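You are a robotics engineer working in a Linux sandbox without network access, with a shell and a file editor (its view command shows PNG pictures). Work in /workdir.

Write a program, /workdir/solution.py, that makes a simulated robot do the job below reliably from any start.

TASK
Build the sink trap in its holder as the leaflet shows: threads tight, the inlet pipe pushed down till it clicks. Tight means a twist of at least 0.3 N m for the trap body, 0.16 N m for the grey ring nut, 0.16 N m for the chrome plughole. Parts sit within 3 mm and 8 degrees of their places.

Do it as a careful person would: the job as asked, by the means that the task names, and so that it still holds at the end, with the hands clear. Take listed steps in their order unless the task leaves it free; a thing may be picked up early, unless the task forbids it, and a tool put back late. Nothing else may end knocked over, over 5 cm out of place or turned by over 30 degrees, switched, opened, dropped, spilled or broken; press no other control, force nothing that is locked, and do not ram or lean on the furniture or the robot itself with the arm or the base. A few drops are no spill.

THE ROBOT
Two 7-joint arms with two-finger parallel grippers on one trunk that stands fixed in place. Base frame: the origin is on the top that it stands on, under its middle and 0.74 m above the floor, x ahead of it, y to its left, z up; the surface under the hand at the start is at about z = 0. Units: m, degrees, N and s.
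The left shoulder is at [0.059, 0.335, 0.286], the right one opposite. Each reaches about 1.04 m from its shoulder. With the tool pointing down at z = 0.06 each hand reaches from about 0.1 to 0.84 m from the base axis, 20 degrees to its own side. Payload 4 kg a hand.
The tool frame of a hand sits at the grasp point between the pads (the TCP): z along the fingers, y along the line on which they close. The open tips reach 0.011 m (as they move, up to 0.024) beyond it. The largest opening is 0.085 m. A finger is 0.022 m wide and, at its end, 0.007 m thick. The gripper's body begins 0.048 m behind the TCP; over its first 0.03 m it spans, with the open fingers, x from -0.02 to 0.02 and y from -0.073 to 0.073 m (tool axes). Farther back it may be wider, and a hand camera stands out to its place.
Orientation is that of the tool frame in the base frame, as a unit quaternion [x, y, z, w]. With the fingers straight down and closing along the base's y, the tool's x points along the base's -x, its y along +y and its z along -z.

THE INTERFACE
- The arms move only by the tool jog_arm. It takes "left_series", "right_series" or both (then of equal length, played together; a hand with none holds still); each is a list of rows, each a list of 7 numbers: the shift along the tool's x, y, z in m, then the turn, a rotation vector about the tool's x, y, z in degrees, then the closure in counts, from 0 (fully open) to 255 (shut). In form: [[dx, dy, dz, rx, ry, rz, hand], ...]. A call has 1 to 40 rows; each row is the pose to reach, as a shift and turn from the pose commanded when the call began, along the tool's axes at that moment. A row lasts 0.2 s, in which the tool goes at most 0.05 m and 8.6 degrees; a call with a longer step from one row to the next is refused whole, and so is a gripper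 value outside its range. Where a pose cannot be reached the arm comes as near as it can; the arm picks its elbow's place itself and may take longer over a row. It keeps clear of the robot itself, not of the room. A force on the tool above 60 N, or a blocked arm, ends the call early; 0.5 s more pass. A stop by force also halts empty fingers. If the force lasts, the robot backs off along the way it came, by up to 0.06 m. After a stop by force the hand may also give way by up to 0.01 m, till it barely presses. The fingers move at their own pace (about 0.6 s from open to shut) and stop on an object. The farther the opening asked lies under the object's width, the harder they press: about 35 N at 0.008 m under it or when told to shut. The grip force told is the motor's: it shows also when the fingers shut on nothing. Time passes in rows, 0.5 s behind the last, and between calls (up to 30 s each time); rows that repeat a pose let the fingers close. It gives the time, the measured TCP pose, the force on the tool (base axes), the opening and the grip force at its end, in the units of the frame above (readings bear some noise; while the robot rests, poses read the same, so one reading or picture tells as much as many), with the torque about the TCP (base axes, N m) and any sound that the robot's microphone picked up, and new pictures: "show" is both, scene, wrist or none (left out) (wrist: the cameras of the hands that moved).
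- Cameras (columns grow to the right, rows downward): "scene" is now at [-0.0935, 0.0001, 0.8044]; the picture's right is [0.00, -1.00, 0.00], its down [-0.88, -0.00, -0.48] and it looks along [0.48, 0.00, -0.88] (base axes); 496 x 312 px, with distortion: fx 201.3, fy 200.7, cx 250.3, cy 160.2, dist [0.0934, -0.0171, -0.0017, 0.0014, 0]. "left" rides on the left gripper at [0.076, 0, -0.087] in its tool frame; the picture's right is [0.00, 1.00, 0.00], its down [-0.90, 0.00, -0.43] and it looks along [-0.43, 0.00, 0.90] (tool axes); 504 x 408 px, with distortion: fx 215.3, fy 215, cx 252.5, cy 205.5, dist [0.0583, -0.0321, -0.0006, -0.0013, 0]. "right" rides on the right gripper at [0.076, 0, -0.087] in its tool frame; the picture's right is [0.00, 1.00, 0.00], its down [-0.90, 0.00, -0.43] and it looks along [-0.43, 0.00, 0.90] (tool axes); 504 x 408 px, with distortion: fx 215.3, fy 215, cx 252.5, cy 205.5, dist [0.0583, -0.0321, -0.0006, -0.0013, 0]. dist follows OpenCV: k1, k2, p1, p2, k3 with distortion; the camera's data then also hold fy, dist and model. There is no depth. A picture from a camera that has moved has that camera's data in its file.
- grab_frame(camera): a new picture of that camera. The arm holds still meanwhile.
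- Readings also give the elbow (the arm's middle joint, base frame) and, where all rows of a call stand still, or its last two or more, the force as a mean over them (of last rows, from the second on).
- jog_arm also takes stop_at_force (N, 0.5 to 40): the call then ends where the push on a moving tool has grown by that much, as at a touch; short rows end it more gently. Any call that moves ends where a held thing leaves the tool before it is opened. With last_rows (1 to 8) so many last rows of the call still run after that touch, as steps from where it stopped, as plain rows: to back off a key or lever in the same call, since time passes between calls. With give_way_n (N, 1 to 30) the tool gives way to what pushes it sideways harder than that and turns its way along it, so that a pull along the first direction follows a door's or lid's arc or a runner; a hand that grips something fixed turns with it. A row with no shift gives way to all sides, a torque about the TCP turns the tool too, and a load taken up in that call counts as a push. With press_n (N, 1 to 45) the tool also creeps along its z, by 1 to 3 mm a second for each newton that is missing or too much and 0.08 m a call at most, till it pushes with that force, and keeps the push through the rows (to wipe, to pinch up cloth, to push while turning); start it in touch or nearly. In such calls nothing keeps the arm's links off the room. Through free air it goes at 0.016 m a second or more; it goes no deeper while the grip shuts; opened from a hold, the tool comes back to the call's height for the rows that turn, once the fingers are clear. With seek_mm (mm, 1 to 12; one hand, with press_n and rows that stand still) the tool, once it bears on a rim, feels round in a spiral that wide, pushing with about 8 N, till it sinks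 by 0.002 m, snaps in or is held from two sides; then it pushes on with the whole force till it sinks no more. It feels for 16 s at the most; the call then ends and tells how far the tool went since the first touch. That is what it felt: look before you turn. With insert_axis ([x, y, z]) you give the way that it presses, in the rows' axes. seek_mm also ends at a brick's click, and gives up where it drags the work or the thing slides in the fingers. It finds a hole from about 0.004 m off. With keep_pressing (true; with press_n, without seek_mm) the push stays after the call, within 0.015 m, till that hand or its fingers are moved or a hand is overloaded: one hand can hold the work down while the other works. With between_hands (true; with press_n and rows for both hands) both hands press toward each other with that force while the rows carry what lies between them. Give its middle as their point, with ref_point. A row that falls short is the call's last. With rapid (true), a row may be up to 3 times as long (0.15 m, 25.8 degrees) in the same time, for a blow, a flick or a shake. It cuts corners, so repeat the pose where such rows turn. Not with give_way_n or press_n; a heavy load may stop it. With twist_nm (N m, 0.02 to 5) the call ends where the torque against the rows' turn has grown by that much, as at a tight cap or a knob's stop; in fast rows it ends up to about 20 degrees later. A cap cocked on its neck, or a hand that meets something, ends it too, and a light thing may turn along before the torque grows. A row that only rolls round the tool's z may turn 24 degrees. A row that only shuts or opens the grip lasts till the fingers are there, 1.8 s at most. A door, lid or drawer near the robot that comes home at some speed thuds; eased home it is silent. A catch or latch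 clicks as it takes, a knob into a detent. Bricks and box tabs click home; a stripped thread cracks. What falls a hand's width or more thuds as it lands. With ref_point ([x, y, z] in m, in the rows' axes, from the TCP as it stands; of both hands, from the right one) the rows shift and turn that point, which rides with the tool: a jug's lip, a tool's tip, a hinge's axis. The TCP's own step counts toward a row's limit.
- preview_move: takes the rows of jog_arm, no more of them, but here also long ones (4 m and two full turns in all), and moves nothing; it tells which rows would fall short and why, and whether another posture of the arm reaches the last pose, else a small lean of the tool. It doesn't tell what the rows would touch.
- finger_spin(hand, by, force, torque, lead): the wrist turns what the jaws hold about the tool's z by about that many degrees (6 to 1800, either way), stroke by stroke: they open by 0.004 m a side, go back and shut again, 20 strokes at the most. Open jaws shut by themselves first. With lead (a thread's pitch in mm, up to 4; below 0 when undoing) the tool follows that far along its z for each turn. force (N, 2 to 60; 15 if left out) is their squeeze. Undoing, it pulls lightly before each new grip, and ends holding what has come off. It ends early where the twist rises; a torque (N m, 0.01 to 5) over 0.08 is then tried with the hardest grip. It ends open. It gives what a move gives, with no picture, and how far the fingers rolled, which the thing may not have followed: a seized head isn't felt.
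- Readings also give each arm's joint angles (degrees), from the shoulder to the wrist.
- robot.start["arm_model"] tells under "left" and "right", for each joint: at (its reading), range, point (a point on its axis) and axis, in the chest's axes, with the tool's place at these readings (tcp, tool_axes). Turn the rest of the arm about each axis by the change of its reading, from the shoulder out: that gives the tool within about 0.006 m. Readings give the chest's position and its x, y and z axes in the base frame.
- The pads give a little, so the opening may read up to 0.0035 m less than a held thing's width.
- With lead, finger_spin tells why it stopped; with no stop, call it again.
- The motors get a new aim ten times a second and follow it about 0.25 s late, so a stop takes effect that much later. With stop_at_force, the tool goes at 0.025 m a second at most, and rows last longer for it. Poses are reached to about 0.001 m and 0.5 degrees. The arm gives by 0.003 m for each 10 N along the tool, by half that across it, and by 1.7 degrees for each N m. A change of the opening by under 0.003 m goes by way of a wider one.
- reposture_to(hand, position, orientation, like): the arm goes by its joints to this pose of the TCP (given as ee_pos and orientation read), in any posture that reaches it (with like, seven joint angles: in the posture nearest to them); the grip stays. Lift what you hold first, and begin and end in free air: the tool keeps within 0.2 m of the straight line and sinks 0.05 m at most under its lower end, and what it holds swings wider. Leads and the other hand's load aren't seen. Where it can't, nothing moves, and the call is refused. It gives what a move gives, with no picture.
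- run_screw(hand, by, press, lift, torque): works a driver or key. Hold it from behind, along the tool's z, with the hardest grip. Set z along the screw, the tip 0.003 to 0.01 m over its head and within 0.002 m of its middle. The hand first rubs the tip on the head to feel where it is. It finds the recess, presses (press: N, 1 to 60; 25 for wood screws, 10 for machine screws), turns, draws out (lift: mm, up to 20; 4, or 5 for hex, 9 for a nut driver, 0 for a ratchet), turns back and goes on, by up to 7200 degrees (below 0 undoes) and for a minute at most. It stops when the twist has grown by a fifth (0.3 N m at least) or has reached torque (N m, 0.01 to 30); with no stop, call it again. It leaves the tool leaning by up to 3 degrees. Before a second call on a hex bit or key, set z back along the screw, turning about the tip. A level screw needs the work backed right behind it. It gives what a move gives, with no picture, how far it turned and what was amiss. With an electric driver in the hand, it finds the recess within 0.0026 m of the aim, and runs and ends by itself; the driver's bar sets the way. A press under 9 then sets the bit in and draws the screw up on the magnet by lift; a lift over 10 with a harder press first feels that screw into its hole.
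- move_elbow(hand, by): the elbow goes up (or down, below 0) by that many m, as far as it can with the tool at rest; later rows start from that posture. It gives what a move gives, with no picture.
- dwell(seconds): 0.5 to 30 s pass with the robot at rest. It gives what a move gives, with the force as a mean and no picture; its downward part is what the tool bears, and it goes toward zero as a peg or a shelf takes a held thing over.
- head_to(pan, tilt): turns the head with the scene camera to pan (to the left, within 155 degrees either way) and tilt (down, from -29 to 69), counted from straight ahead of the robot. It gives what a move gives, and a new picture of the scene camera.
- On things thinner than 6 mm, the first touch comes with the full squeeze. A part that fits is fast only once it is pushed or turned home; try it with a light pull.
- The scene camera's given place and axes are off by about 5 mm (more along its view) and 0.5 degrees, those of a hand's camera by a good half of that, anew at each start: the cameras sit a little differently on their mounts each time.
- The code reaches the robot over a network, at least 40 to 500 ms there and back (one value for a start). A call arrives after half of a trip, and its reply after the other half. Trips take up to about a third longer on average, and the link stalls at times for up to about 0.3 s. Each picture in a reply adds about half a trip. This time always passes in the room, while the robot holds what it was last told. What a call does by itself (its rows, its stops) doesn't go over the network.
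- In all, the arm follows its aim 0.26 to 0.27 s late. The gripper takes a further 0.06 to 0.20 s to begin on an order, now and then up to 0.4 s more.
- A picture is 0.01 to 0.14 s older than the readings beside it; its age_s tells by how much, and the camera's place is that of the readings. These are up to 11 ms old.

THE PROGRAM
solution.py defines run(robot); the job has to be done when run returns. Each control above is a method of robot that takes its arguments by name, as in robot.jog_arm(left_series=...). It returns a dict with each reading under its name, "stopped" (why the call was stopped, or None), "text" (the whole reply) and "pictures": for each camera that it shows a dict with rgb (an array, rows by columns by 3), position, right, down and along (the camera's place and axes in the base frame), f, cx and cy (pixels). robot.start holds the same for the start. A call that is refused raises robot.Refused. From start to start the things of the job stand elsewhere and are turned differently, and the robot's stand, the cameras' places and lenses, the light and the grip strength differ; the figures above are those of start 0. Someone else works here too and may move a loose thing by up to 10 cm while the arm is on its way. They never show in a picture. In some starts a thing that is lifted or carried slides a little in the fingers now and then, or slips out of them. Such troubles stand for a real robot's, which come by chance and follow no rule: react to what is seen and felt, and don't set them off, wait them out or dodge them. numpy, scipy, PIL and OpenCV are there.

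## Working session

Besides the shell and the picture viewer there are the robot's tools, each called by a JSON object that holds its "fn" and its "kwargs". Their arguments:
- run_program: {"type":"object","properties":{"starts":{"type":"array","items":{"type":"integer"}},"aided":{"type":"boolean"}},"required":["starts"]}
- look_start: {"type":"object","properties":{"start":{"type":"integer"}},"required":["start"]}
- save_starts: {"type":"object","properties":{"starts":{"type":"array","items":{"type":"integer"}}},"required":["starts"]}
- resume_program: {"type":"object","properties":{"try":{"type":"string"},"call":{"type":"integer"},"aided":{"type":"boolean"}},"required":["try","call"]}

Start 0 reads:
time: 0.0
left_ee_pos: [0.4114, 0.2057, 0.2991]
left_orientation: [0.0, 1.0, 0.0, 0.0]
left_contact_force: [0.2, 0.6, 0.6]
left_torque: [-0.02, 0.01, -0.04]
left_finger_gap: 0.085
left_finger_force: 0.1
left_joint angles: [-5.5, 12.0, -30.4, 96.3, 6.3, 73.4, 153.8]
left_elbow: [0.1441, 0.346, 0.698]
right_ee_pos: [0.5098, -0.1886, 0.2442]
right_orientation: [0.0, 1.0, 0.0, 0.001]
right_contact_force: [-0.6, -0.7, 0.9]
right_torque: [-0.01, -0.03, 0.03]
right_finger_gap: 0.0854
right_finger_force: 0.2
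right_joint angles: [-11.5, 32.7, -47.4, 85.0, 24.6, 73.1, 141.4]
right_elbow: [0.276, -0.3823, 0.6431]
chest position: [0.0001, -0.0, 0.2858]
chest axes: [[1.0, 0.0004, 0.0], [-0.0004, 1.0, 0.0], [0.0, 0.0, 1.0]]
head pan, tilt: [0.1, 61.6]
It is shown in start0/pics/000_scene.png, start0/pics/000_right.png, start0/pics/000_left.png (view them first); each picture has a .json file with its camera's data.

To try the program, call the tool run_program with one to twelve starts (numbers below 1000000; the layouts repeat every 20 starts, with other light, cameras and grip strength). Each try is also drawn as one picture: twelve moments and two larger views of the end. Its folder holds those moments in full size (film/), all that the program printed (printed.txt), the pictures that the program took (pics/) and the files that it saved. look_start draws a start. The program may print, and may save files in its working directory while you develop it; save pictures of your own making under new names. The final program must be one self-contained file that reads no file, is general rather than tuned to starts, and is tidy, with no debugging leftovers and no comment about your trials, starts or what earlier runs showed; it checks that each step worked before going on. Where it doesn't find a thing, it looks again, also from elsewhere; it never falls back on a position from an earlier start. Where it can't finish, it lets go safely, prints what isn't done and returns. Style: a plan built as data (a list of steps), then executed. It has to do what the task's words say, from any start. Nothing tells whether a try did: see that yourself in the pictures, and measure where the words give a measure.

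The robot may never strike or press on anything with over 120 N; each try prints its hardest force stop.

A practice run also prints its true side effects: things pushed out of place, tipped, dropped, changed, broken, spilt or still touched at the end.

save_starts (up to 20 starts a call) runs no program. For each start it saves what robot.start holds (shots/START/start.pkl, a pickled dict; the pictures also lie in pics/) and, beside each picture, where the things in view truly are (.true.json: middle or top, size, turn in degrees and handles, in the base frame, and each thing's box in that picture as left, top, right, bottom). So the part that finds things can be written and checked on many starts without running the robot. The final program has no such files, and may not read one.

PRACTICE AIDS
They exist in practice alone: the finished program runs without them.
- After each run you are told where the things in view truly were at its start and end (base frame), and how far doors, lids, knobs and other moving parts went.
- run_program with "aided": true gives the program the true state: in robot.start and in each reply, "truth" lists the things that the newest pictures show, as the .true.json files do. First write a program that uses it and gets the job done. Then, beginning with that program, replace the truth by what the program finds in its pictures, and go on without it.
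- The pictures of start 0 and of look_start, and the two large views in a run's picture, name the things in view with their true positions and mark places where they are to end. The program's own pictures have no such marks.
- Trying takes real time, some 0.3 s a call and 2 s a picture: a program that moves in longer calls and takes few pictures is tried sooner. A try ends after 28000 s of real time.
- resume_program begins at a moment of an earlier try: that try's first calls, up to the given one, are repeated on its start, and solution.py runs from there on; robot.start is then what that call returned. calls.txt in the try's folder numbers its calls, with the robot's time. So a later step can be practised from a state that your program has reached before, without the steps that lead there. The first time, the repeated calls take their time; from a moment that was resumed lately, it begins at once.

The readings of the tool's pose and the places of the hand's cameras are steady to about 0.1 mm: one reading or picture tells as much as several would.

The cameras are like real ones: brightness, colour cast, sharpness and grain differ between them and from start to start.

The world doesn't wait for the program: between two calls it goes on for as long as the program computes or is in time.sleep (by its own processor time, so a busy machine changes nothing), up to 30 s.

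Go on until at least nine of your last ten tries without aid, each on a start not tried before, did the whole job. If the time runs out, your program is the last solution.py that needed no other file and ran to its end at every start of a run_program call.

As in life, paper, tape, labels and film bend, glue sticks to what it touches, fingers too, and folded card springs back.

```bash
cd /workdir; ls -laR . | head -50; cat start0/pics/*.json; nproc; free -g; python3 -c "import cv2, scipy, numpy; print(cv2.__version__, scipy.__version__, numpy.__version__)"
```

```text
.:
total 16
drwxr-xr-x  4 agent agent 4096 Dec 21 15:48 .
drwxr-xr-x 22 root  root  4096 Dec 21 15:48 ..
drwxr-xr-x  2 agent agent 4096 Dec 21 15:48 pics
drwxr-xr-x  3 agent agent 4096 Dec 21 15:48 start0

./pics:
total 8
drwxr-xr-x 2 agent agent 4096 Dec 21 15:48 .
drwxr-xr-x 4 agent agent 4096 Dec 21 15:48 ..

./start0:
total 12
drwxr-xr-x 3 agent agent 4096 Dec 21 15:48 .
drwxr-xr-x 4 agent agent 4096 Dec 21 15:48 ..
drwxr-xr-x 2 agent agent 4096 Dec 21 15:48 pics

./start0/pics:
total 748
drwxr-xr-x 2 agent agent   4096 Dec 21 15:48 .
drwxr-xr-x 3 agent agent   4096 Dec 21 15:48 ..
-rw-r--r-- 1 agent agent    269 Jan  1  1970 000_left.json
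-rw-r--r-- 1 agent agent 273726 Jan  1  1970 000_left.png
-rw-r--r-- 1 agent agent    276 Jan  1  1970 000_right.json
-rw-r--r-- 1 agent agent 247197 Jan  1  1970 000_right.png
-rw-r--r-- 1 agent agent    275 Jan  1  1970 000_scene.json
-rw-r--r-- 1 agent agent 219261 Jan  1  1970 000_scene.png
{"position": [0.3351, 0.206, 0.3858], "right": [-0.0009, 1.0, -0.0005], "down": [0.903, 0.001, 0.4295], "along": [0.4295, 0.0, -0.903], "f": 215.3, "cx": 252.5, "cy": 205.5, "fy": 215.0, "dist": [0.0583, -0.0321, -0.0006, -0.0013, 0], "model": "radial", "age_s": 0.031}{"position": [0.4339, -0.1891, 0.3307], "right": [-0.0004, 1.0, 0.0003], "down": [0.9027, 0.0001, 0.4303], "along": [0.4303, 0.0005, -0.9027], "f": 215.3, "cx": 252.5, "cy": 205.5, "fy": 215.0, "dist": [0.0583, -0.0321, -0.0006, -0.0013, 0], "model": "radial", "age_s": 0.044}{"position": [-0.0935, 0.0001, 0.8044], "right": [0.0025, -1.0, 0.0], "down": [-0.8796, -0.0022, -0.4757], "along": [0.4757, 0.0012, -0.8796], "f": 201.3, "cx": 250.3, "cy": 160.2, "fy": 200.7, "dist": [0.0934, -0.0171, -0.0017, 0.0014, 0], "model": "radial", "age_s": 0.045}2
               total        used        free      shared  buff/cache   available
Mem:               3           0           3           0           0           3
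Swap:              0           0           0
4.12.0 1.16.1 2.3.5
```

View /workdir/start0/pics/000_scene.png

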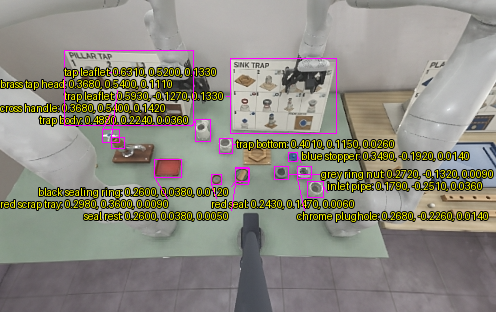

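View /workdir/start0/pics/000_right.png

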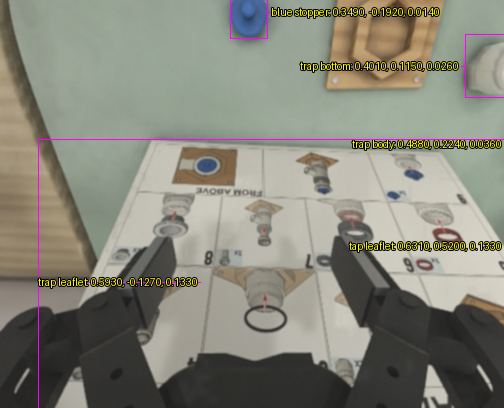

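View /workdir/start0/pics/000_left.png

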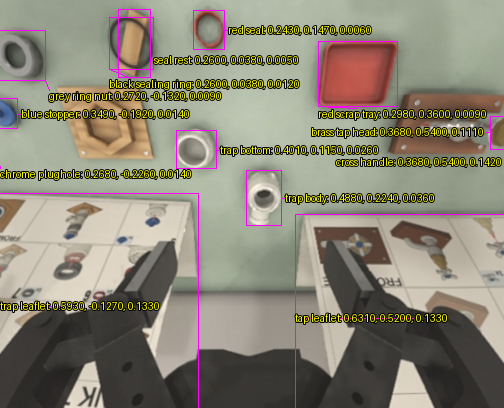

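{"fn": "save_starts", "kwargs": {"starts": [0,1,2,3,4,5,6,7,8,9,10,11,12,13,14,15,16,17,18,19]}}

```text
shots/0: start.pkl, pics/000_scene.true.json, pics/000_right.true.json, pics/000_left.true.json
shots/1: start.pkl, pics/000_scene.true.json, pics/000_right.true.json, pics/000_left.true.json
shots/2: start.pkl, pics/000_scene.true.json, pics/000_right.true.json, pics/000_left.true.json
shots/3: start.pkl, pics/000_scene.true.json, pics/000_right.true.json, pics/000_left.true.json
shots/4: start.pkl, pics/000_scene.true.json, pics/000_right.true.json, pics/000_left.true.json
shots/5: start.pkl, pics/000_scene.true.json, pics/000_right.true.json, pics/000_left.true.json
shots/6: start.pkl, pics/000_scene.true.json, pics/000_right.true.json, pics/000_left.true.json
shots/7: start.pkl, pics/000_scene.true.json, pics/000_right.true.json, pics/000_left.true.json
shots/8: start.pkl, pics/000_scene.true.json, pics/000_right.true.json, pics/000_left.true.json
shots/9: start.pkl, pics/000_scene.true.json, pics/000_right.true.json, pics/000_left.true.json
shots/10: start.pkl, pics/000_scene.true.json, pics/000_right.true.json, pics/000_left.true.json
shots/11: start.pkl, pics/000_scene.true.json, pics/000_right.true.json, pics/000_left.true.json
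shots/12: start.pkl, pics/000_scene.true.json, pics/000_right.true.json, pics/000_left.true.json
shots/13: start.pkl, pics/000_scene.true.json, pics/000_right.true.json, pics/000_left.true.json
shots/14: start.pkl, pics/000_scene.true.json, pics/000_right.true.json, pics/000_left.true.json
shots/15: start.pkl, pics/000_scene.true.json, pics/000_right.true.json, pics/000_left.true.json
shots/16: start.pkl, pics/000_scene.true.json, pics/000_right.true.json, pics/000_left.true.json
shots/17: start.pkl, pics/000_scene.true.json, pics/000_right.true.json, pics/000_left.true.json
shots/18: start.pkl, pics/000_scene.true.json, pics/000_right.true.json, pics/000_left.true.json
shots/19: start.pkl, pics/000_scene.true.json, pics/000_right.true.json, pics/000_left.true.json
```

{"fn": "look_start", "kwargs": {"start": 1}}

```text
time: 0.0
left_ee_pos: [0.5225, 0.2546, 0.2483]
left_orientation: [-0.001, 1.0, 0.0, 0.0]
left_contact_force: [-0.6, 0.1, 1.2]
left_torque: [-0.03, 0.0, 0.04]
left_finger_gap: 0.0851
left_finger_force: 0.1
left_joint angles: [-29.0, 43.0, -72.1, 84.7, 41.0, 82.0, 135.8]
left_elbow: [0.3013, 0.4763, 0.5995]
right_ee_pos: [0.4352, -0.1489, 0.3232]
right_orientation: [0.0, 1.0, 0.001, 0.001]
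right_contact_force: [0.3, -0.4, -0.4]
right_torque: [-0.02, 0.01, -0.01]
right_finger_gap: 0.0851
right_finger_force: 0.0
right_joint angles: [-3.6, 19.3, -40.9, 85.2, 12.6, 80.2, 142.1]
right_elbow: [0.195, -0.3454, 0.6812]
chest position: [-0.0, 0.0, 0.2859]
chest axes: [[1.0, 0.0004, 0.0], [-0.0004, 1.0, 0.0], [0.0, 0.0, 1.0]]
head pan, tilt: [16.0, 68.4]
pictures: runs/002_start1/pics/000_scene.png, runs/002_start1/pics/000_right.png, runs/002_start1/pics/000_left.png
```

```bash
cd /workdir; cat shots/0/pics/000_scene.true.json; echo; ls shots/0 shots/0/pics; python3 -c "
import pickle
s=pickle.load(open('shots/0/start.pkl','rb'))
for k,v in s.items():
    if k!='pictures': print(k, v)
for c,p in s['pictures'].items():
    print(c,{k:(v if k!='rgb' else v.shape) for k,v in p.items()})
"
```

```text
{"time_s": 0.0, "things": [{"name": "trap bottom", "centre": [0.401, 0.115, 0.026], "size": [0.058, 0.058, 0.052], "yaw": -4.0, "tilt": 0, "foot_top_z": [0.0, 0.052], "box": [219, 138, 232, 153]}, {"name": "black sealing ring", "centre": [0.26, 0.038, 0.012], "size": [0.06, 0.06, 0.004], "yaw": -116.0, "tilt": 0, "foot_top_z": [0.01, 0.014], "box": [235, 168, 249, 181]}, {"name": "red seal", "centre": [0.243, 0.147, 0.006], "size": [0.04, 0.04, 0.011], "yaw": -42.0, "tilt": 0, "foot_top_z": [0.0, 0.011], "box": [211, 174, 221, 184]}, {"name": "blue stopper", "centre": [0.349, -0.192, 0.014], "size": [0.042, 0.042, 0.028], "yaw": 151.0, "tilt": 0, "foot_top_z": [0.0, 0.028], "box": [288, 152, 297, 161]}, {"name": "trap body", "centre": [0.488, 0.224, 0.036], "size": [0.088, 0.06, 0.072], "yaw": -7.0, "tilt": 0, "foot_top_z": [0.0, 0.072], "box": [195, 119, 210, 141]}, {"name": "grey ring nut", "centre": [0.272, -0.132, 0.009], "size": [0.057, 0.057, 0.018], "yaw": -175.0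, "tilt": 0, "foot_top_z": [0.0, 0.018], "box": [274, 166, 288, 179]}, {"name": "inlet pipe", "centre": [0.179, -0.251, 0.036], "size": [0.049, 0.049, 0.072], "yaw": 103.0, "tilt": 0, "foot_top_z": [0.0, 0.072], "box": [307, 181, 323, 197]}, {"name": "chrome plughole", "centre": [0.268, -0.226, 0.014], "size": [0.059, 0.059, 0.027], "yaw": -169.0, "tilt": 0, "foot_top_z": [0.0, 0.027], "box": [297, 166, 311, 178]}, {"name": "trap leaflet", "centre": [0.593, -0.127, 0.133], "size": [0.42, 0.193, 0.265], "yaw": -93.0, "tilt": 0, "foot_top_z": [0.0, 0.265], "box": [230, 58, 336, 133]}, {"name": "red scrap tray", "centre": [0.298, 0.36, 0.009], "size": [0.1, 0.08, 0.018], "yaw": -90.0, "tilt": 0, "foot_top_z": [0.0, 0.018], "box": [154, 159, 181, 177]}, {"name": "seal rest", "centre": [0.26, 0.038, 0.005], "size": [0.024, 0.076, 0.01], "yaw": -116.0, "tilt": 0, "foot_top_z": [0.0, 0.01], "box": [235, 167, 248, 184]}, {"name": "cross handle", "centre": [0.368, 0.54, 0.142], "size": [0.056, 0.056, 0.019], "yaw": -90.0, "tilt": 0, "foot_top_z": [0.132, 0.151], "box": [102, 129, 119, 142]}, {"name": "brass tap head", "centre": [0.368, 0.54, 0.111], "size": [0.038, 0.038, 0.062], "yaw": -90.0, "tilt": 0, "foot_top_z": [0.08, 0.142], "box": [111, 137, 124, 148]}, {"name": "tap leaflet", "centre": [0.631, 0.52, 0.133], "size": [0.42, 0.193, 0.265], "yaw": -90.0, "tilt": 0, "foot_top_z": [0.0, 0.265], "box": [64, 50, 193, 125]}]}
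shots/0:
pics
start.pkl

shots/0/pics:
000_left.json
000_left.png
000_left.true.json
000_right.json
000_right.png
000_right.true.json
000_scene.json
000_scene.png
000_scene.true.json
stopped None
text time: 0.0
left_ee_pos: [0.4114, 0.2057, 0.2991]
left_orientation: [0.0, 1.0, 0.0, 0.0]
left_contact_force: [0.2, 0.6, 0.6]
left_torque: [-0.02, 0.01, -0.04]
left_finger_gap: 0.085
left_finger_force: 0.1
left_joint angles: [-5.5, 12.0, -30.4, 96.3, 6.3, 73.4, 153.8]
left_elbow: [0.1441, 0.346, 0.698]
right_ee_pos: [0.5098, -0.1886, 0.2442]
right_orientation: [0.0, 1.0, 0.0, 0.001]
right_contact_force: [-0.6, -0.7, 0.9]
right_torque: [-0.01, -0.03, 0.03]
right_finger_gap: 0.0854
right_finger_force: 0.2
right_joint angles: [-11.5, 32.7, -47.4, 85.0, 24.6, 73.1, 141.4]
right_elbow: [0.276, -0.3823, 0.6431]
chest position: [0.0001, -0.0, 0.2858]
chest axes: [[1.0, 0.0004, 0.0], [-0.0004, 1.0, 0.0], [0.0, 0.0, 1.0]]
head pan, tilt: [0.1, 61.6]
time 0.0
left_ee_pos [0.4114, 0.2057, 0.2991]
left_orientation [0.0, 1.0, 0.0, 0.0]
left_contact_force [0.2, 0.6, 0.6]
left_torque [-0.02, 0.01, -0.04]
left_finger_gap 0.085
left_finger_force 0.1
left_joint angles [-5.5, 12.0, -30.4, 96.3, 6.3, 73.4, 153.8]
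left_elbow [0.1441, 0.346, 0.698]
right_ee_pos [0.5098, -0.1886, 0.2442]
right_orientation [0.0, 1.0, 0.0, 0.001]
right_contact_force [-0.6, -0.7, 0.9]
right_torque [-0.01, -0.03, 0.03]
right_finger_gap 0.0854
right_finger_force 0.2
right_joint angles [-11.5, 32.7, -47.4, 85.0, 24.6, 73.1, 141.4]
right_elbow [0.276, -0.3823, 0.6431]
chest position [0.0001, -0.0, 0.2858]
chest axes [[1.0, 0.0004, 0.0], [-0.0004, 1.0, 0.0], [0.0, 0.0, 1.0]]
head pan, tilt [0.1, 61.6]
arm_model {'left': {'at': [-5.48, 12.04, -30.35, 96.3, 6.32, 73.36, 153.84], 'range': [[-175.0, 175.0], [-126.0, 126.0], [-175.0, 175.0], [2.0, 145.0], [-175.0, 175.0], [-117.0, 117.0], [-175.0, 175.0]], 'point': [[0.06, 0.33, -0.1283], [0.0595, 0.3354, 0.0], [0.1026, 0.3459, 0.2058], [0.1437, 0.3443, 0.4122], [0.3203, 0.2505, 0.3532], [0.4114, 0.2057, 0.3229], [0.4113, 0.2055, 0.1554]], 'axis': [[0.0, 0.0, -1.0], [-0.0955, 0.9954, 0.0], [0.2077, 0.0199, 0.978], [0.4096, 0.9062, -0.1055], [0.8601, -0.4221, -0.2863], [0.4406, 0.8977, 0.0001], [0.0001, 0.0, -1.0]], 'slides': [False, False, False, False, False, False, False], 'tcp': [0.4113, 0.2055, 0.0134], 'tool_axes': [[-1.0, -0.0004, -0.0001], [-0.0004, 1.0, 0.0], [0.0001, 0.0, -1.0]]}, 'right': {'at': [-11.51, 32.71, -47.44, 84.96, 24.59, 73.06, 141.43], 'range': [[-175.0, 175.0], [-126.0, 126.0], [-175.0, 175.0], [2.0, 145.0], [-175.0, 175.0], [-117.0, 117.0], [-175.0, 175.0]], 'point': [[0.06, -0.33, -0.1283], [0.0589, -0.3353, 0.0], [0.169, -0.3642, 0.1771], [0.2774, -0.3819, 0.3566], [0.4304, -0.2526, 0.2987], [0.5096, -0.1892, 0.268], [0.5097, -0.189, 0.1005]], 'axis': [[0.0, 0.0, 1.0], [0.1996, 0.9799, 0.0], [-0.5295, 0.1078, -0.8415], [-0.4724, 0.7864, 0.398], [-0.7485, -0.5964, 0.2901], [-0.6232, 0.782, -0.0002], [-0.0012, -0.0007, 1.0]], 'slides': [False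, False, False, False, False, False, False], 'tcp': [0.5098, -0.1889, -0.0415], 'tool_axes': [[-1.0, 0.0003, -0.0012], [0.0003, 1.0, 0.0007], [0.0012, 0.0007, -1.0]]}}
scene {'position': array([-9.350e-02,  1.000e-04,  8.044e-01]), 'right': array([ 0.0025, -1.    ,  0.    ]), 'down': array([-0.8796, -0.0022, -0.4757]), 'along': array([ 0.4757,  0.0012, -0.8796]), 'f': 201.3, 'cx': 250.3, 'cy': 160.2, 'fy': 200.7, 'dist': array([ 0.0934, -0.0171, -0.0017,  0.0014,  0.    ]), 'model': 'radial', 'age_s': 0.045, 'rgb': (312, 496, 3)}
right {'position': array([ 0.4339, -0.1891,  0.3307]), 'right': array([-4.e-04,  1.e+00,  3.e-04]), 'down': array([9.027e-01, 1.000e-04, 4.303e-01]), 'along': array([ 4.303e-01,  5.000e-04, -9.027e-01]), 'f': 215.3, 'cx': 252.5, 'cy': 205.5, 'fy': 215.0, 'dist': array([ 0.0583, -0.0321, -0.0006, -0.0013,  0.    ]), 'model': 'radial', 'age_s': 0.044, 'rgb': (408, 504, 3)}
left {'position': array([0.3351, 0.206 , 0.3858]), 'right': array([-9.e-04,  1.e+00, -5.e-04]), 'down': array([0.903 , 0.001 , 0.4295]), 'along': array([ 0.4295,  0.    , -0.903 ]), 'f': 215.3, 'cx': 252.5, 'cy': 205.5, 'fy': 215.0, 'dist': array([ 0.0583, -0.0321, -0.0006, -0.0013,  0.    ]), 'model': 'radial', 'age_s': 0.031, 'rgb': (408, 504, 3)}
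```

View /workdir/runs/002_start1/pics/000_scene.png

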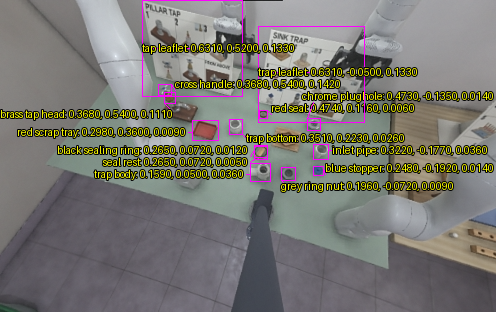

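```bash
cd /workdir; cat > tab.py <<'E'
import json,pickle
names=["trap bottom","black sealing ring","red seal","blue stopper","trap body","grey ring nut","inlet pipe","chrome plughole","trap leaflet"]
allnames=set()
for s in range(20):
    T={}
    for c in ['scene','left','right']:
        for t in json.load(open(f'shots/{s}/pics/000_{c}.true.json'))['things']:
            T[t['name']]=t; allnames.add(t['name'])
    st=pickle.load(open(f'shots/{s}/start.pkl','rb'))
    print(s,' | '.join(f"{n.split()[0][:3]}{n.split()[-1][:3]} {T[n]['centre'][0]:.3f} {T[n]['centre'][1]:+.3f} {T[n]['centre'][2]:.3f} {T[n]['yaw']:+.0f}" if n in T else n+' none' for n in names))
    print('    ',st['head pan, tilt'],st['chest position'],st['left_ee_pos'],st['right_ee_pos'], st['pictures']['scene']['position'], [(n,T[n]['centre']) for n in T if n not in names and n not in ('seal rest',)])
print(allnames)
E
python3 tab.py
python3 - <<'E'
from PIL import Image
W=Image.new('RGB',(496*4,312*5))
for s in range(20):
    W.paste(Image.open(f'/workdir/shots/{s}/pics/000_scene.png'),((s%4)*496,(s//4)*312))
W.save('/workdir/pics/all_scene.png')
E
```

```text
0 trabot 0.401 +0.115 0.026 -4 | blarin 0.260 +0.038 0.012 -116 | redsea 0.243 +0.147 0.006 -42 | blusto 0.349 -0.192 0.014 +151 | trabod 0.488 +0.224 0.036 -7 | grenut 0.272 -0.132 0.009 -175 | inlpip 0.179 -0.251 0.036 +103 | chrplu 0.268 -0.226 0.014 -169 | tralea 0.593 -0.127 0.133 -93
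     [0.1, 61.6] [0.0001, -0.0, 0.2858] [0.4114, 0.2057, 0.2991] [0.5098, -0.1886, 0.2442] [-9.350e-02  1.000e-04  8.044e-01] [('red scrap tray', [0.298, 0.36, 0.009]), ('cross handle', [0.368, 0.54, 0.142]), ('brass tap head', [0.368, 0.54, 0.111]), ('tap leaflet', [0.631, 0.52, 0.133])]
1 trabot 0.351 +0.223 0.026 -49 | blarin 0.265 +0.072 0.012 -108 | redsea 0.474 +0.116 0.006 -98 | blusto 0.248 -0.192 0.014 -118 | trabod 0.159 +0.050 0.036 +106 | grenut 0.196 -0.072 0.009 +122 | inlpip 0.322 -0.177 0.036 +168 | chrplu 0.473 -0.135 0.014 -149 | tralea 0.631 -0.050 0.133 -91
     [16.0, 68.4] [-0.0, 0.0, 0.2859] [0.5225, 0.2546, 0.2483] [0.4352, -0.1489, 0.3232] [-0.1045  0.0158  0.797 ] [('tap leaflet', [0.631, 0.52, 0.133]), ('cross handle', [0.368, 0.54, 0.142]), ('red scrap tray', [0.298, 0.36, 0.009]), ('brass tap head', [0.368, 0.54, 0.111])]
2 trabot 0.240 -0.005 0.026 -61 | blarin 0.307 +0.116 0.012 -113 | redsea 0.251 +0.250 0.006 +127 | blusto 0.169 -0.222 0.014 -20 | trabod 0.462 +0.202 0.036 +130 | grenut 0.437 +0.079 0.009 -72 | inlpip 0.421 -0.195 0.036 +72 | chrplu 0.306 -0.138 0.014 +151 | tralea 0.631 -0.044 0.133 -90
     [14.3, 62.0] [0.0001, 0.0001, 0.286] [0.4569, 0.2946, 0.2942] [0.4397, -0.1351, 0.2834] [-0.096   0.0163  0.8039] [('cross handle', [0.368, 0.54, 0.142]), ('brass tap head', [0.368, 0.54, 0.111]), ('red scrap tray', [0.298, 0.36, 0.009]), ('tap leaflet', [0.631, 0.52, 0.133])]
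3 trabot 0.255 -0.258 0.026 -80 | blarin 0.320 +0.018 0.012 -119 | redsea 0.373 +0.117 0.006 +158 | blusto 0.258 -0.129 0.014 +97 | trabod 0.134 +0.027 0.036 -127 | grenut 0.369 -0.367 0.009 +171 | inlpip 0.409 -0.253 0.036 -49 | chrplu 0.451 +0.001 0.014 +89 | tralea 0.628 -0.214 0.133 -90
     [-34.0, 68.8] [-0.0001, -0.0002, 0.2859] [0.4562, 0.0588, 0.2439] [0.437, -0.3229, 0.2812] [-0.1125 -0.032   0.7966] [('red scrap tray', [0.298, 0.26, 0.009]), ('cross handle', [0.368, 0.44, 0.142]), ('brass tap head', [0.368, 0.44, 0.111]), ('tap leaflet', [0.632, 0.42, 0.133])]
4 trabot 0.267 -0.034 0.026 +48 | blarin 0.277 +0.110 0.012 -108 | redsea 0.221 +0.262 0.006 +129 | blusto 0.300 -0.292 0.014 -20 | trabod 0.394 +0.122 0.036 +164 | grenut 0.429 -0.160 0.009 +34 | inlpip 0.418 -0.256 0.036 -48 | chrplu 0.174 +0.048 0.014 +79 | tralea 0.627 -0.051 0.133 -90
     [-1.5, 63.1] [-0.0, -0.0, 0.2859] [0.4824, 0.2503, 0.311] [0.4416, -0.1284, 0.2877] [-0.0955 -0.0017  0.8026] [('cross handle', [0.368, 0.54, 0.142]), ('red scrap tray', [0.298, 0.36, 0.009]), ('brass tap head', [0.368, 0.54, 0.111]), ('tap leaflet', [0.631, 0.52, 0.133])]
5 trabot 0.231 -0.194 0.026 +131 | blarin 0.334 +0.064 0.012 -57 | redsea 0.180 -0.027 0.006 -55 | blusto 0.388 -0.328 0.014 +23 | trabod 0.455 +0.192 0.036 -77 | grenut 0.472 -0.053 0.009 +127 | inlpip 0.383 -0.212 0.036 -19 | chrplu 0.349 -0.456 0.014 -111 | tralea 0.632 -0.141 0.133 -91
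     [-21.4, 60.6] [-0.0001, 0.0001, 0.2858] [0.3633, 0.098, 0.3414] [0.3596, -0.2863, 0.331] [-0.0969 -0.0247  0.8056] [('red scrap tray', [0.298, 0.26, 0.009]), ('cross handle', [0.368, 0.44, 0.142]), ('brass tap head', [0.368, 0.44, 0.111])]
6 trabot 0.423 +0.294 0.026 -13 | blarin 0.326 +0.132 0.012 -105 | redsea 0.123 +0.133 0.006 +11 | blusto 0.394 -0.152 0.014 +68 | trabod 0.436 +0.137 0.036 -90 | grenut 0.128 -0.187 0.009 +59 | inlpip 0.355 -0.296 0.036 +177 | chrplu 0.174 -0.012 0.014 +108 | tralea 0.620 -0.145 0.133 -89
     [2.1, 67.7] [0.0, 0.0001, 0.2858] [0.4672, 0.2781, 0.251] [0.4329, -0.1552, 0.3059] [-0.1014  0.0021  0.7977] [('cross handle', [0.368, 0.54, 0.142]), ('red scrap tray', [0.298, 0.36, 0.009]), ('brass tap head', [0.368, 0.54, 0.111]), ('tap leaflet', [0.632, 0.52, 0.133])]
7 trabot 0.161 +0.100 0.026 -21 | blarin 0.282 +0.138 0.012 -69 | redsea 0.226 -0.085 0.006 -107 | blusto 0.443 -0.219 0.014 -153 | trabod 0.403 +0.135 0.036 -105 | grenut 0.398 -0.122 0.009 +71 | inlpip 0.489 -0.082 0.036 -91 | chrplu 0.277 -0.261 0.014 -68 | tralea 0.632 -0.030 0.133 -90
     [-15.3, 68.8] [-0.0001, -0.0002, 0.286] [0.4738, 0.2658, 0.295] [0.4343, -0.151, 0.3387] [-0.1048 -0.0151  0.7966] [('cross handle', [0.368, 0.54, 0.142]), ('brass tap head', [0.368, 0.54, 0.111]), ('red scrap tray', [0.298, 0.36, 0.009]), ('tap leaflet', [0.632, 0.52, 0.133])]
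8 trabot 0.278 -0.146 0.026 -98 | blarin 0.215 +0.176 0.012 -100 | redsea 0.213 +0.291 0.006 +153 | blusto 0.158 -0.293 0.014 +62 | trabod 0.324 +0.170 0.036 +50 | grenut 0.083 +0.111 0.009 -7 | inlpip 0.384 -0.110 0.036 -9 | chrplu 0.000 -0.102 0.014 +12 | tralea 0.532 +0.020 0.133 -90
     [19.8, 68.8] [-0.0001, 0.0, 0.2858] [0.4547, 0.298, 0.2569] [0.4426, -0.1252, 0.2918] [-0.1062  0.0193  0.7966] [('tap leaflet', [0.532, 0.57, 0.133]), ('cross handle', [0.268, 0.59, 0.142]), ('red scrap tray', [0.198, 0.41, 0.009]), ('brass tap head', [0.268, 0.59, 0.111])]
9 trabot 0.228 +0.002 0.026 +122 | blarin 0.335 +0.105 0.012 -123 | redsea 0.460 +0.231 0.006 +135 | blusto 0.118 -0.135 0.014 -98 | trabod 0.455 +0.084 0.036 +150 | grenut 0.272 -0.188 0.009 +79 | inlpip 0.149 -0.265 0.036 +50 | chrplu 0.381 -0.219 0.014 +53 | tralea 0.627 -0.036 0.133 -91
     [-12.0, 63.8] [0.0002, -0.0, 0.2856] [0.4279, 0.168, 0.2605] [0.4293, -0.1642, 0.2885] [-0.0977 -0.0132  0.8019] [('red scrap tray', [0.298, 0.36, 0.009]), ('cross handle', [0.368, 0.54, 0.142]), ('brass tap head', [0.368, 0.54, 0.111]), ('tap leaflet', [0.632, 0.52, 0.133])]
10 trabot 0.409 +0.196 0.026 -72 | blarin 0.221 +0.026 0.012 -100 | redsea 0.306 +0.052 0.006 -79 | blusto 0.357 -0.225 0.014 +70 | trabod 0.304 +0.170 0.036 +99 | grenut 0.288 -0.299 0.009 -88 | inlpip 0.247 -0.059 0.036 -146 | chrplu 0.375 -0.334 0.014 +150 | tralea 0.611 -0.176 0.133 -88
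     [15.0, 51.1] [-0.0, 0.0, 0.2859] [0.3639, 0.2813, 0.3415] [0.4489, -0.0994, 0.2949] [-0.0845  0.0202  0.8176] [('cross handle', [0.368, 0.49, 0.142]), ('brass tap head', [0.368, 0.49, 0.111]), ('red scrap tray', [0.298, 0.31, 0.009]), ('tap leaflet', [0.632, 0.47, 0.133])]
11 trabot 0.368 +0.266 0.026 +152 | blarin 0.338 +0.149 0.012 -77 | redsea 0.144 -0.042 0.006 +89 | blusto 0.146 +0.064 0.014 +173 | trabod 0.243 +0.251 0.036 -109 | grenut 0.419 -0.131 0.009 +140 | inlpip 0.290 -0.108 0.036 +145 | chrplu 0.313 -0.225 0.014 +171 | tralea 0.582 +0.020 0.133 -90
     [-14.7, 58.7] [0.0, -0.0, 0.2857] [0.4783, 0.452, 0.307] [0.4543, -0.0707, 0.2936] [-0.0923 -0.0178  0.8078] [('cross handle', [0.318, 0.59, 0.142]), ('tap leaflet', [0.582, 0.57, 0.133]), ('brass tap head', [0.318, 0.59, 0.111]), ('red scrap tray', [0.248, 0.41, 0.009])]
12 trabot 0.229 +0.085 0.026 +86 | blarin 0.264 -0.011 0.012 -108 | redsea 0.349 +0.018 0.006 +160 | blusto 0.408 -0.254 0.014 -86 | trabod 0.389 +0.151 0.036 +2 | grenut 0.324 -0.254 0.009 +12 | inlpip 0.235 -0.121 0.036 +102 | chrplu 0.379 -0.409 0.014 +123 | tralea 0.600 -0.165 0.133 -88
     [-20.3, 68.8] [-0.0001, 0.0, 0.2857] [0.4296, 0.1641, 0.328] [0.4328, -0.1561, 0.2773] [-0.1063 -0.0199  0.7967] [('cross handle', [0.368, 0.44, 0.142]), ('red scrap tray', [0.298, 0.26, 0.009]), ('brass tap head', [0.368, 0.44, 0.111]), ('tap leaflet', [0.632, 0.42, 0.133])]
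13 trabot 0.405 +0.128 0.026 -173 | blarin 0.348 +0.008 0.012 -98 | redsea 0.423 +0.048 0.006 -180 | blusto 0.199 -0.127 0.014 +176 | trabod 0.156 +0.053 0.036 +142 | grenut 0.283 -0.191 0.009 +0 | inlpip 0.358 -0.289 0.036 -71 | chrplu 0.443 -0.100 0.014 +119 | tralea 0.608 -0.100 0.133 -92
     [-16.5, 59.7] [-0.0, -0.0, 0.2859] [0.4469, 0.1085, 0.2668] [0.4709, -0.2715, 0.3378] [-0.094  -0.0196  0.8067] [('red scrap tray', [0.298, 0.26, 0.009]), ('cross handle', [0.368, 0.44, 0.142]), ('brass tap head', [0.368, 0.44, 0.111]), ('tap leaflet', [0.632, 0.42, 0.133])]
14 trabot 0.357 +0.143 0.026 -109 | blarin 0.278 +0.034 0.012 -75 | redsea 0.386 +0.067 0.006 -84 | blusto 0.236 -0.380 0.014 +11 | trabod 0.418 -0.021 0.036 +4 | grenut 0.344 -0.199 0.009 -107 | inlpip 0.187 -0.128 0.036 +152 | chrplu 0.187 -0.215 0.014 +155 | tralea 0.582 -0.080 0.133 -90
     [-27.2, 66.6] [0.0002, 0.0001, 0.2859] [0.4969, 0.2205, 0.2526] [0.4925, -0.2302, 0.2711] [-0.1065 -0.0275  0.7989] [('tap leaflet', [0.582, 0.47, 0.133]), ('cross handle', [0.318, 0.49, 0.142]), ('brass tap head', [0.318, 0.49, 0.111]), ('red scrap tray', [0.248, 0.31, 0.009])]
15 trabot 0.418 +0.181 0.026 -158 | blarin 0.293 +0.131 0.012 -85 | redsea 0.214 +0.028 0.006 +18 | blusto 0.276 -0.103 0.014 -69 | trabod 0.382 +0.290 0.036 +174 | grenut 0.164 +0.151 0.009 +104 | inlpip 0.444 -0.085 0.036 -97 | chrplu 0.064 -0.094 0.014 +28 | tralea 0.628 +0.019 0.133 -91
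     [19.1, 63.6] [0.0, 0.0001, 0.2859] [0.552, 0.4353, 0.2597] [0.3726, -0.0511, 0.339] [-0.0995  0.0209  0.8021] [('tap leaflet', [0.632, 0.57, 0.133]), ('brass tap head', [0.368, 0.59, 0.111]), ('red scrap tray', [0.298, 0.41, 0.009])]
16 trabot 0.247 -0.054 0.026 +103 | blarin 0.281 +0.106 0.012 -95 | redsea 0.216 +0.248 0.006 -75 | blusto 0.371 -0.158 0.014 -8 | trabod 0.392 +0.218 0.036 +65 | grenut 0.451 -0.059 0.009 +140 | inlpip 0.199 -0.252 0.036 -64 | chrplu 0.294 -0.371 0.014 -60 | tralea 0.622 -0.028 0.133 -93
     [-7.9, 63.2] [0.0, -0.0, 0.2858] [0.4766, 0.2613, 0.245] [0.4343, -0.1517, 0.3022] [-0.0962 -0.0089  0.8025] [('red scrap tray', [0.298, 0.36, 0.009]), ('cross handle', [0.368, 0.54, 0.142]), ('brass tap head', [0.368, 0.54, 0.111]), ('tap leaflet', [0.631, 0.52, 0.133])]
17 trabot 0.194 -0.201 0.026 -52 | blarin 0.277 +0.137 0.012 -80 | redsea 0.323 +0.216 0.006 -11 | blusto 0.364 -0.293 0.014 +3 | trabod 0.406 +0.097 0.036 -37 | grenut 0.443 -0.146 0.009 +44 | inlpip 0.246 -0.034 0.036 +175 | chrplu 0.463 -0.264 0.014 +125 | tralea 0.631 -0.035 0.133 -89
     [-20.5, 52.7] [0.0001, -0.0, 0.2859] [0.4137, 0.2006, 0.2898] [0.5002, -0.2123, 0.2926] [-0.0882 -0.0268  0.8155] [('red scrap tray', [0.298, 0.36, 0.009]), ('cross handle', [0.368, 0.54, 0.142]), ('brass tap head', [0.368, 0.54, 0.111]), ('tap leaflet', [0.631, 0.52, 0.133])]
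18 trabot 0.425 -0.234 0.026 -14 | blarin 0.173 -0.018 0.012 -124 | redsea 0.274 +0.055 0.006 +75 | blusto 0.302 -0.168 0.014 +80 | trabod 0.331 +0.158 0.036 -152 | grenut 0.198 -0.279 0.009 +55 | inlpip 0.332 -0.262 0.036 -108 | chrplu 0.449 -0.008 0.014 -78 | tralea 0.625 -0.059 0.133 -91
     [-6.3, 67.0] [-0.0, -0.0002, 0.286] [0.5377, 0.0781, 0.3276] [0.4776, -0.3879, 0.2944] [-0.1007 -0.0066  0.7984] [('dark peg', [0.258, -0.668, 0.065]), ('pale dowel', [0.208, -0.618, 0.049])]
19 trabot 0.411 -0.163 0.026 +13 | blarin 0.237 +0.072 0.012 -80 | redsea 0.142 +0.168 0.006 -87 | blusto 0.213 -0.045 0.014 +82 | trabod 0.362 +0.111 0.036 +43 | grenut 0.115 +0.008 0.009 +63 | inlpip 0.265 -0.286 0.036 +28 | chrplu 0.195 -0.135 0.014 -52 | tralea 0.576 -0.029 0.133 -90
     [8.0, 68.8] [-0.0, -0.0002, 0.2858] [0.4364, 0.1449, 0.2816] [0.3701, -0.2735, 0.3414] [-0.1033  0.0079  0.7966] [('red scrap tray', [0.248, 0.31, 0.009]), ('cross handle', [0.318, 0.49, 0.142]), ('tap leaflet', [0.582, 0.47, 0.133]), ('brass tap head', [0.318, 0.49, 0.111])]
{'red seal', 'brass tap head', 'chrome plughole', 'trap bottom', 'blue stopper', 'grey ring nut', 'red scrap tray', 'trap body', 'cross handle', 'tap leaflet', 'seal rest', 'dark peg', 'pale dowel', 'black sealing ring', 'inlet pipe', 'trap leaflet'}
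```

View /workdir/pics/all_scene.png

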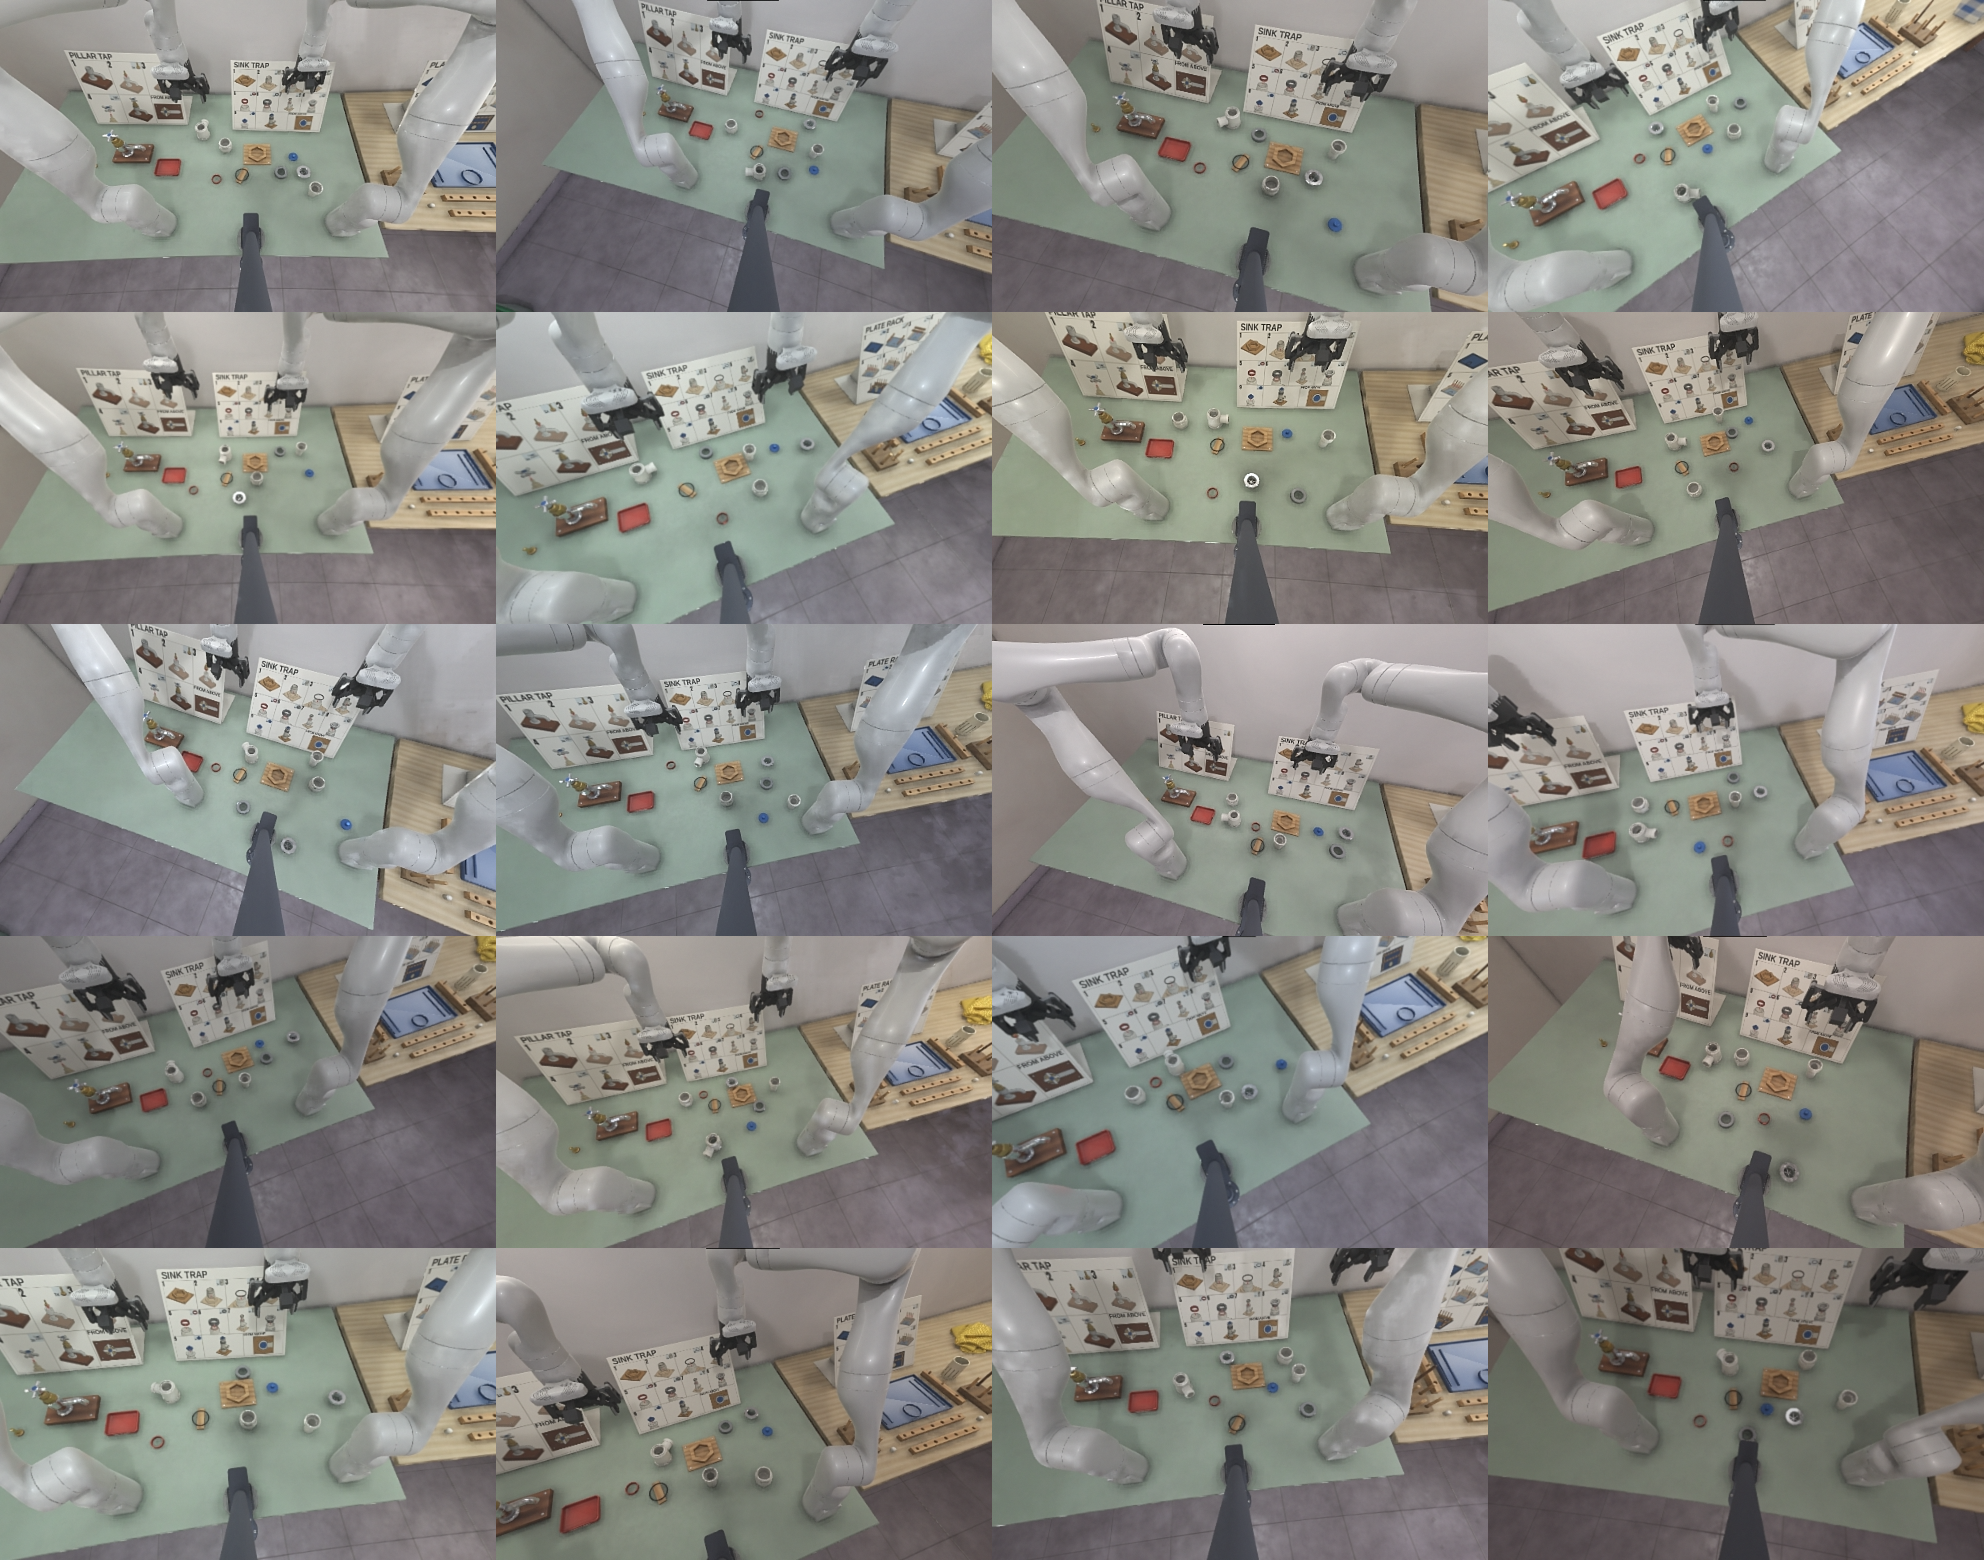

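```bash
mkdir -p /workdir/dev; cd /workdir; cat > dev/lib0.py <<'E'
import numpy as np, cv2, json, pickle, math
from scipy.spatial.transform import Rotation as Rot

def down(yaw=0.0, pitch=0.0):
    base = np.array([[-1.,0,0],[0,1,0],[0,0,-1]])
    return Rot.from_euler('z',yaw,degrees=True).as_matrix() @ Rot.from_euler('y',-pitch,degrees=True).as_matrix() @ base

class Bot:
    def __init__(s, robot):
        s.r=robot; s.last=robot.start; s.grip={'left':0,'right':0}; s.n=0
    def pose(s,h):
        return np.array(s.last[h+'_ee_pos'],float), Rot.from_quat(s.last[h+'_orientation']).as_matrix()
    def say(s,tag,h):
        L=s.last
        print(tag,h,'t',L['time'],'p',L[h+'_ee_pos'],'q',L[h+'_orientation'],'F',L[h+'_contact_force'],'T',L[h+'_torque'],'gap',L[h+'_finger_gap'],L[h+'_finger_force'],'J',L[h+'_joint angles'],'stop',L['stopped'])
        extra=[l for l in L['text'].split('\n') if not l.startswith(('left_','right_','time','chest','head'))]
        if extra: print('     ',' / '.join(extra))
    def move(s,h,p,R=None,grip=None,step=0.04,astep=8.0,**kw):
        p0,R0=s.pose(h)
        if R is None: R=R0
        if grip is not None: s.grip[h]=grip
        d=R0.T@(np.array(p)-p0); rv=Rot.from_matrix(R0.T@R).as_rotvec(degrees=True)
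        n=max(1,int(math.ceil(max(np.linalg.norm(d)/step,np.linalg.norm(rv)/astep))))
        rows=[[*(d*k/n),*(rv*k/n),s.grip[h]] for k in range(1,n+1)]
        rows=[[float(x) for x in r] for r in rows]
        s.last=s.r.jog_arm(**{h+'_series':rows[:40]},**kw)
        s.say('move',h)
        if n>40 and not s.last['stopped']: return s.move(h,p,R,grip,step,astep,**kw)
        return s.last
    def snap(s,cam,name):
        r=s.r.grab_frame(camera=cam)
        pic=r['pictures'][cam]
        pickle.dump({'pic':pic,'truth':r.get('truth'),'last':{k:v for k,v in s.last.items() if k!='pictures'}},open(f'{name}.pkl','wb'))
        return pic
    def look(s,h,campos,R):
        return s.move(h,np.array(campos)-R@np.array([0.076,0,-0.087]),R)
E
cat > dev/e1.py <<'E'
def run(robot):
    b=Bot(robot)
    print(robot.start.get('truth'))
    b.move('left',[0.35,0.35,0.3],down())
    b.move('right',[0.35,-0.13,0.28],down())
    R=down(0,30)
    b.look('right',[0.33,-0.127,0.30],R); b.snap('right','a0')
    k=1
    for z,x in [(0.27,0.44),(0.20,0.41)]:
        for y in (-0.26,-0.17,-0.08,0.01):
            b.look('right',[x,y,z],down(0,30)); b.snap('right',f'a{k}'); k+=1
    b.move('right',[0.33,-0.13,0.25],down())
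E
cat dev/lib0.py dev/e1.py > solution.py
```

```text
(no output)
```

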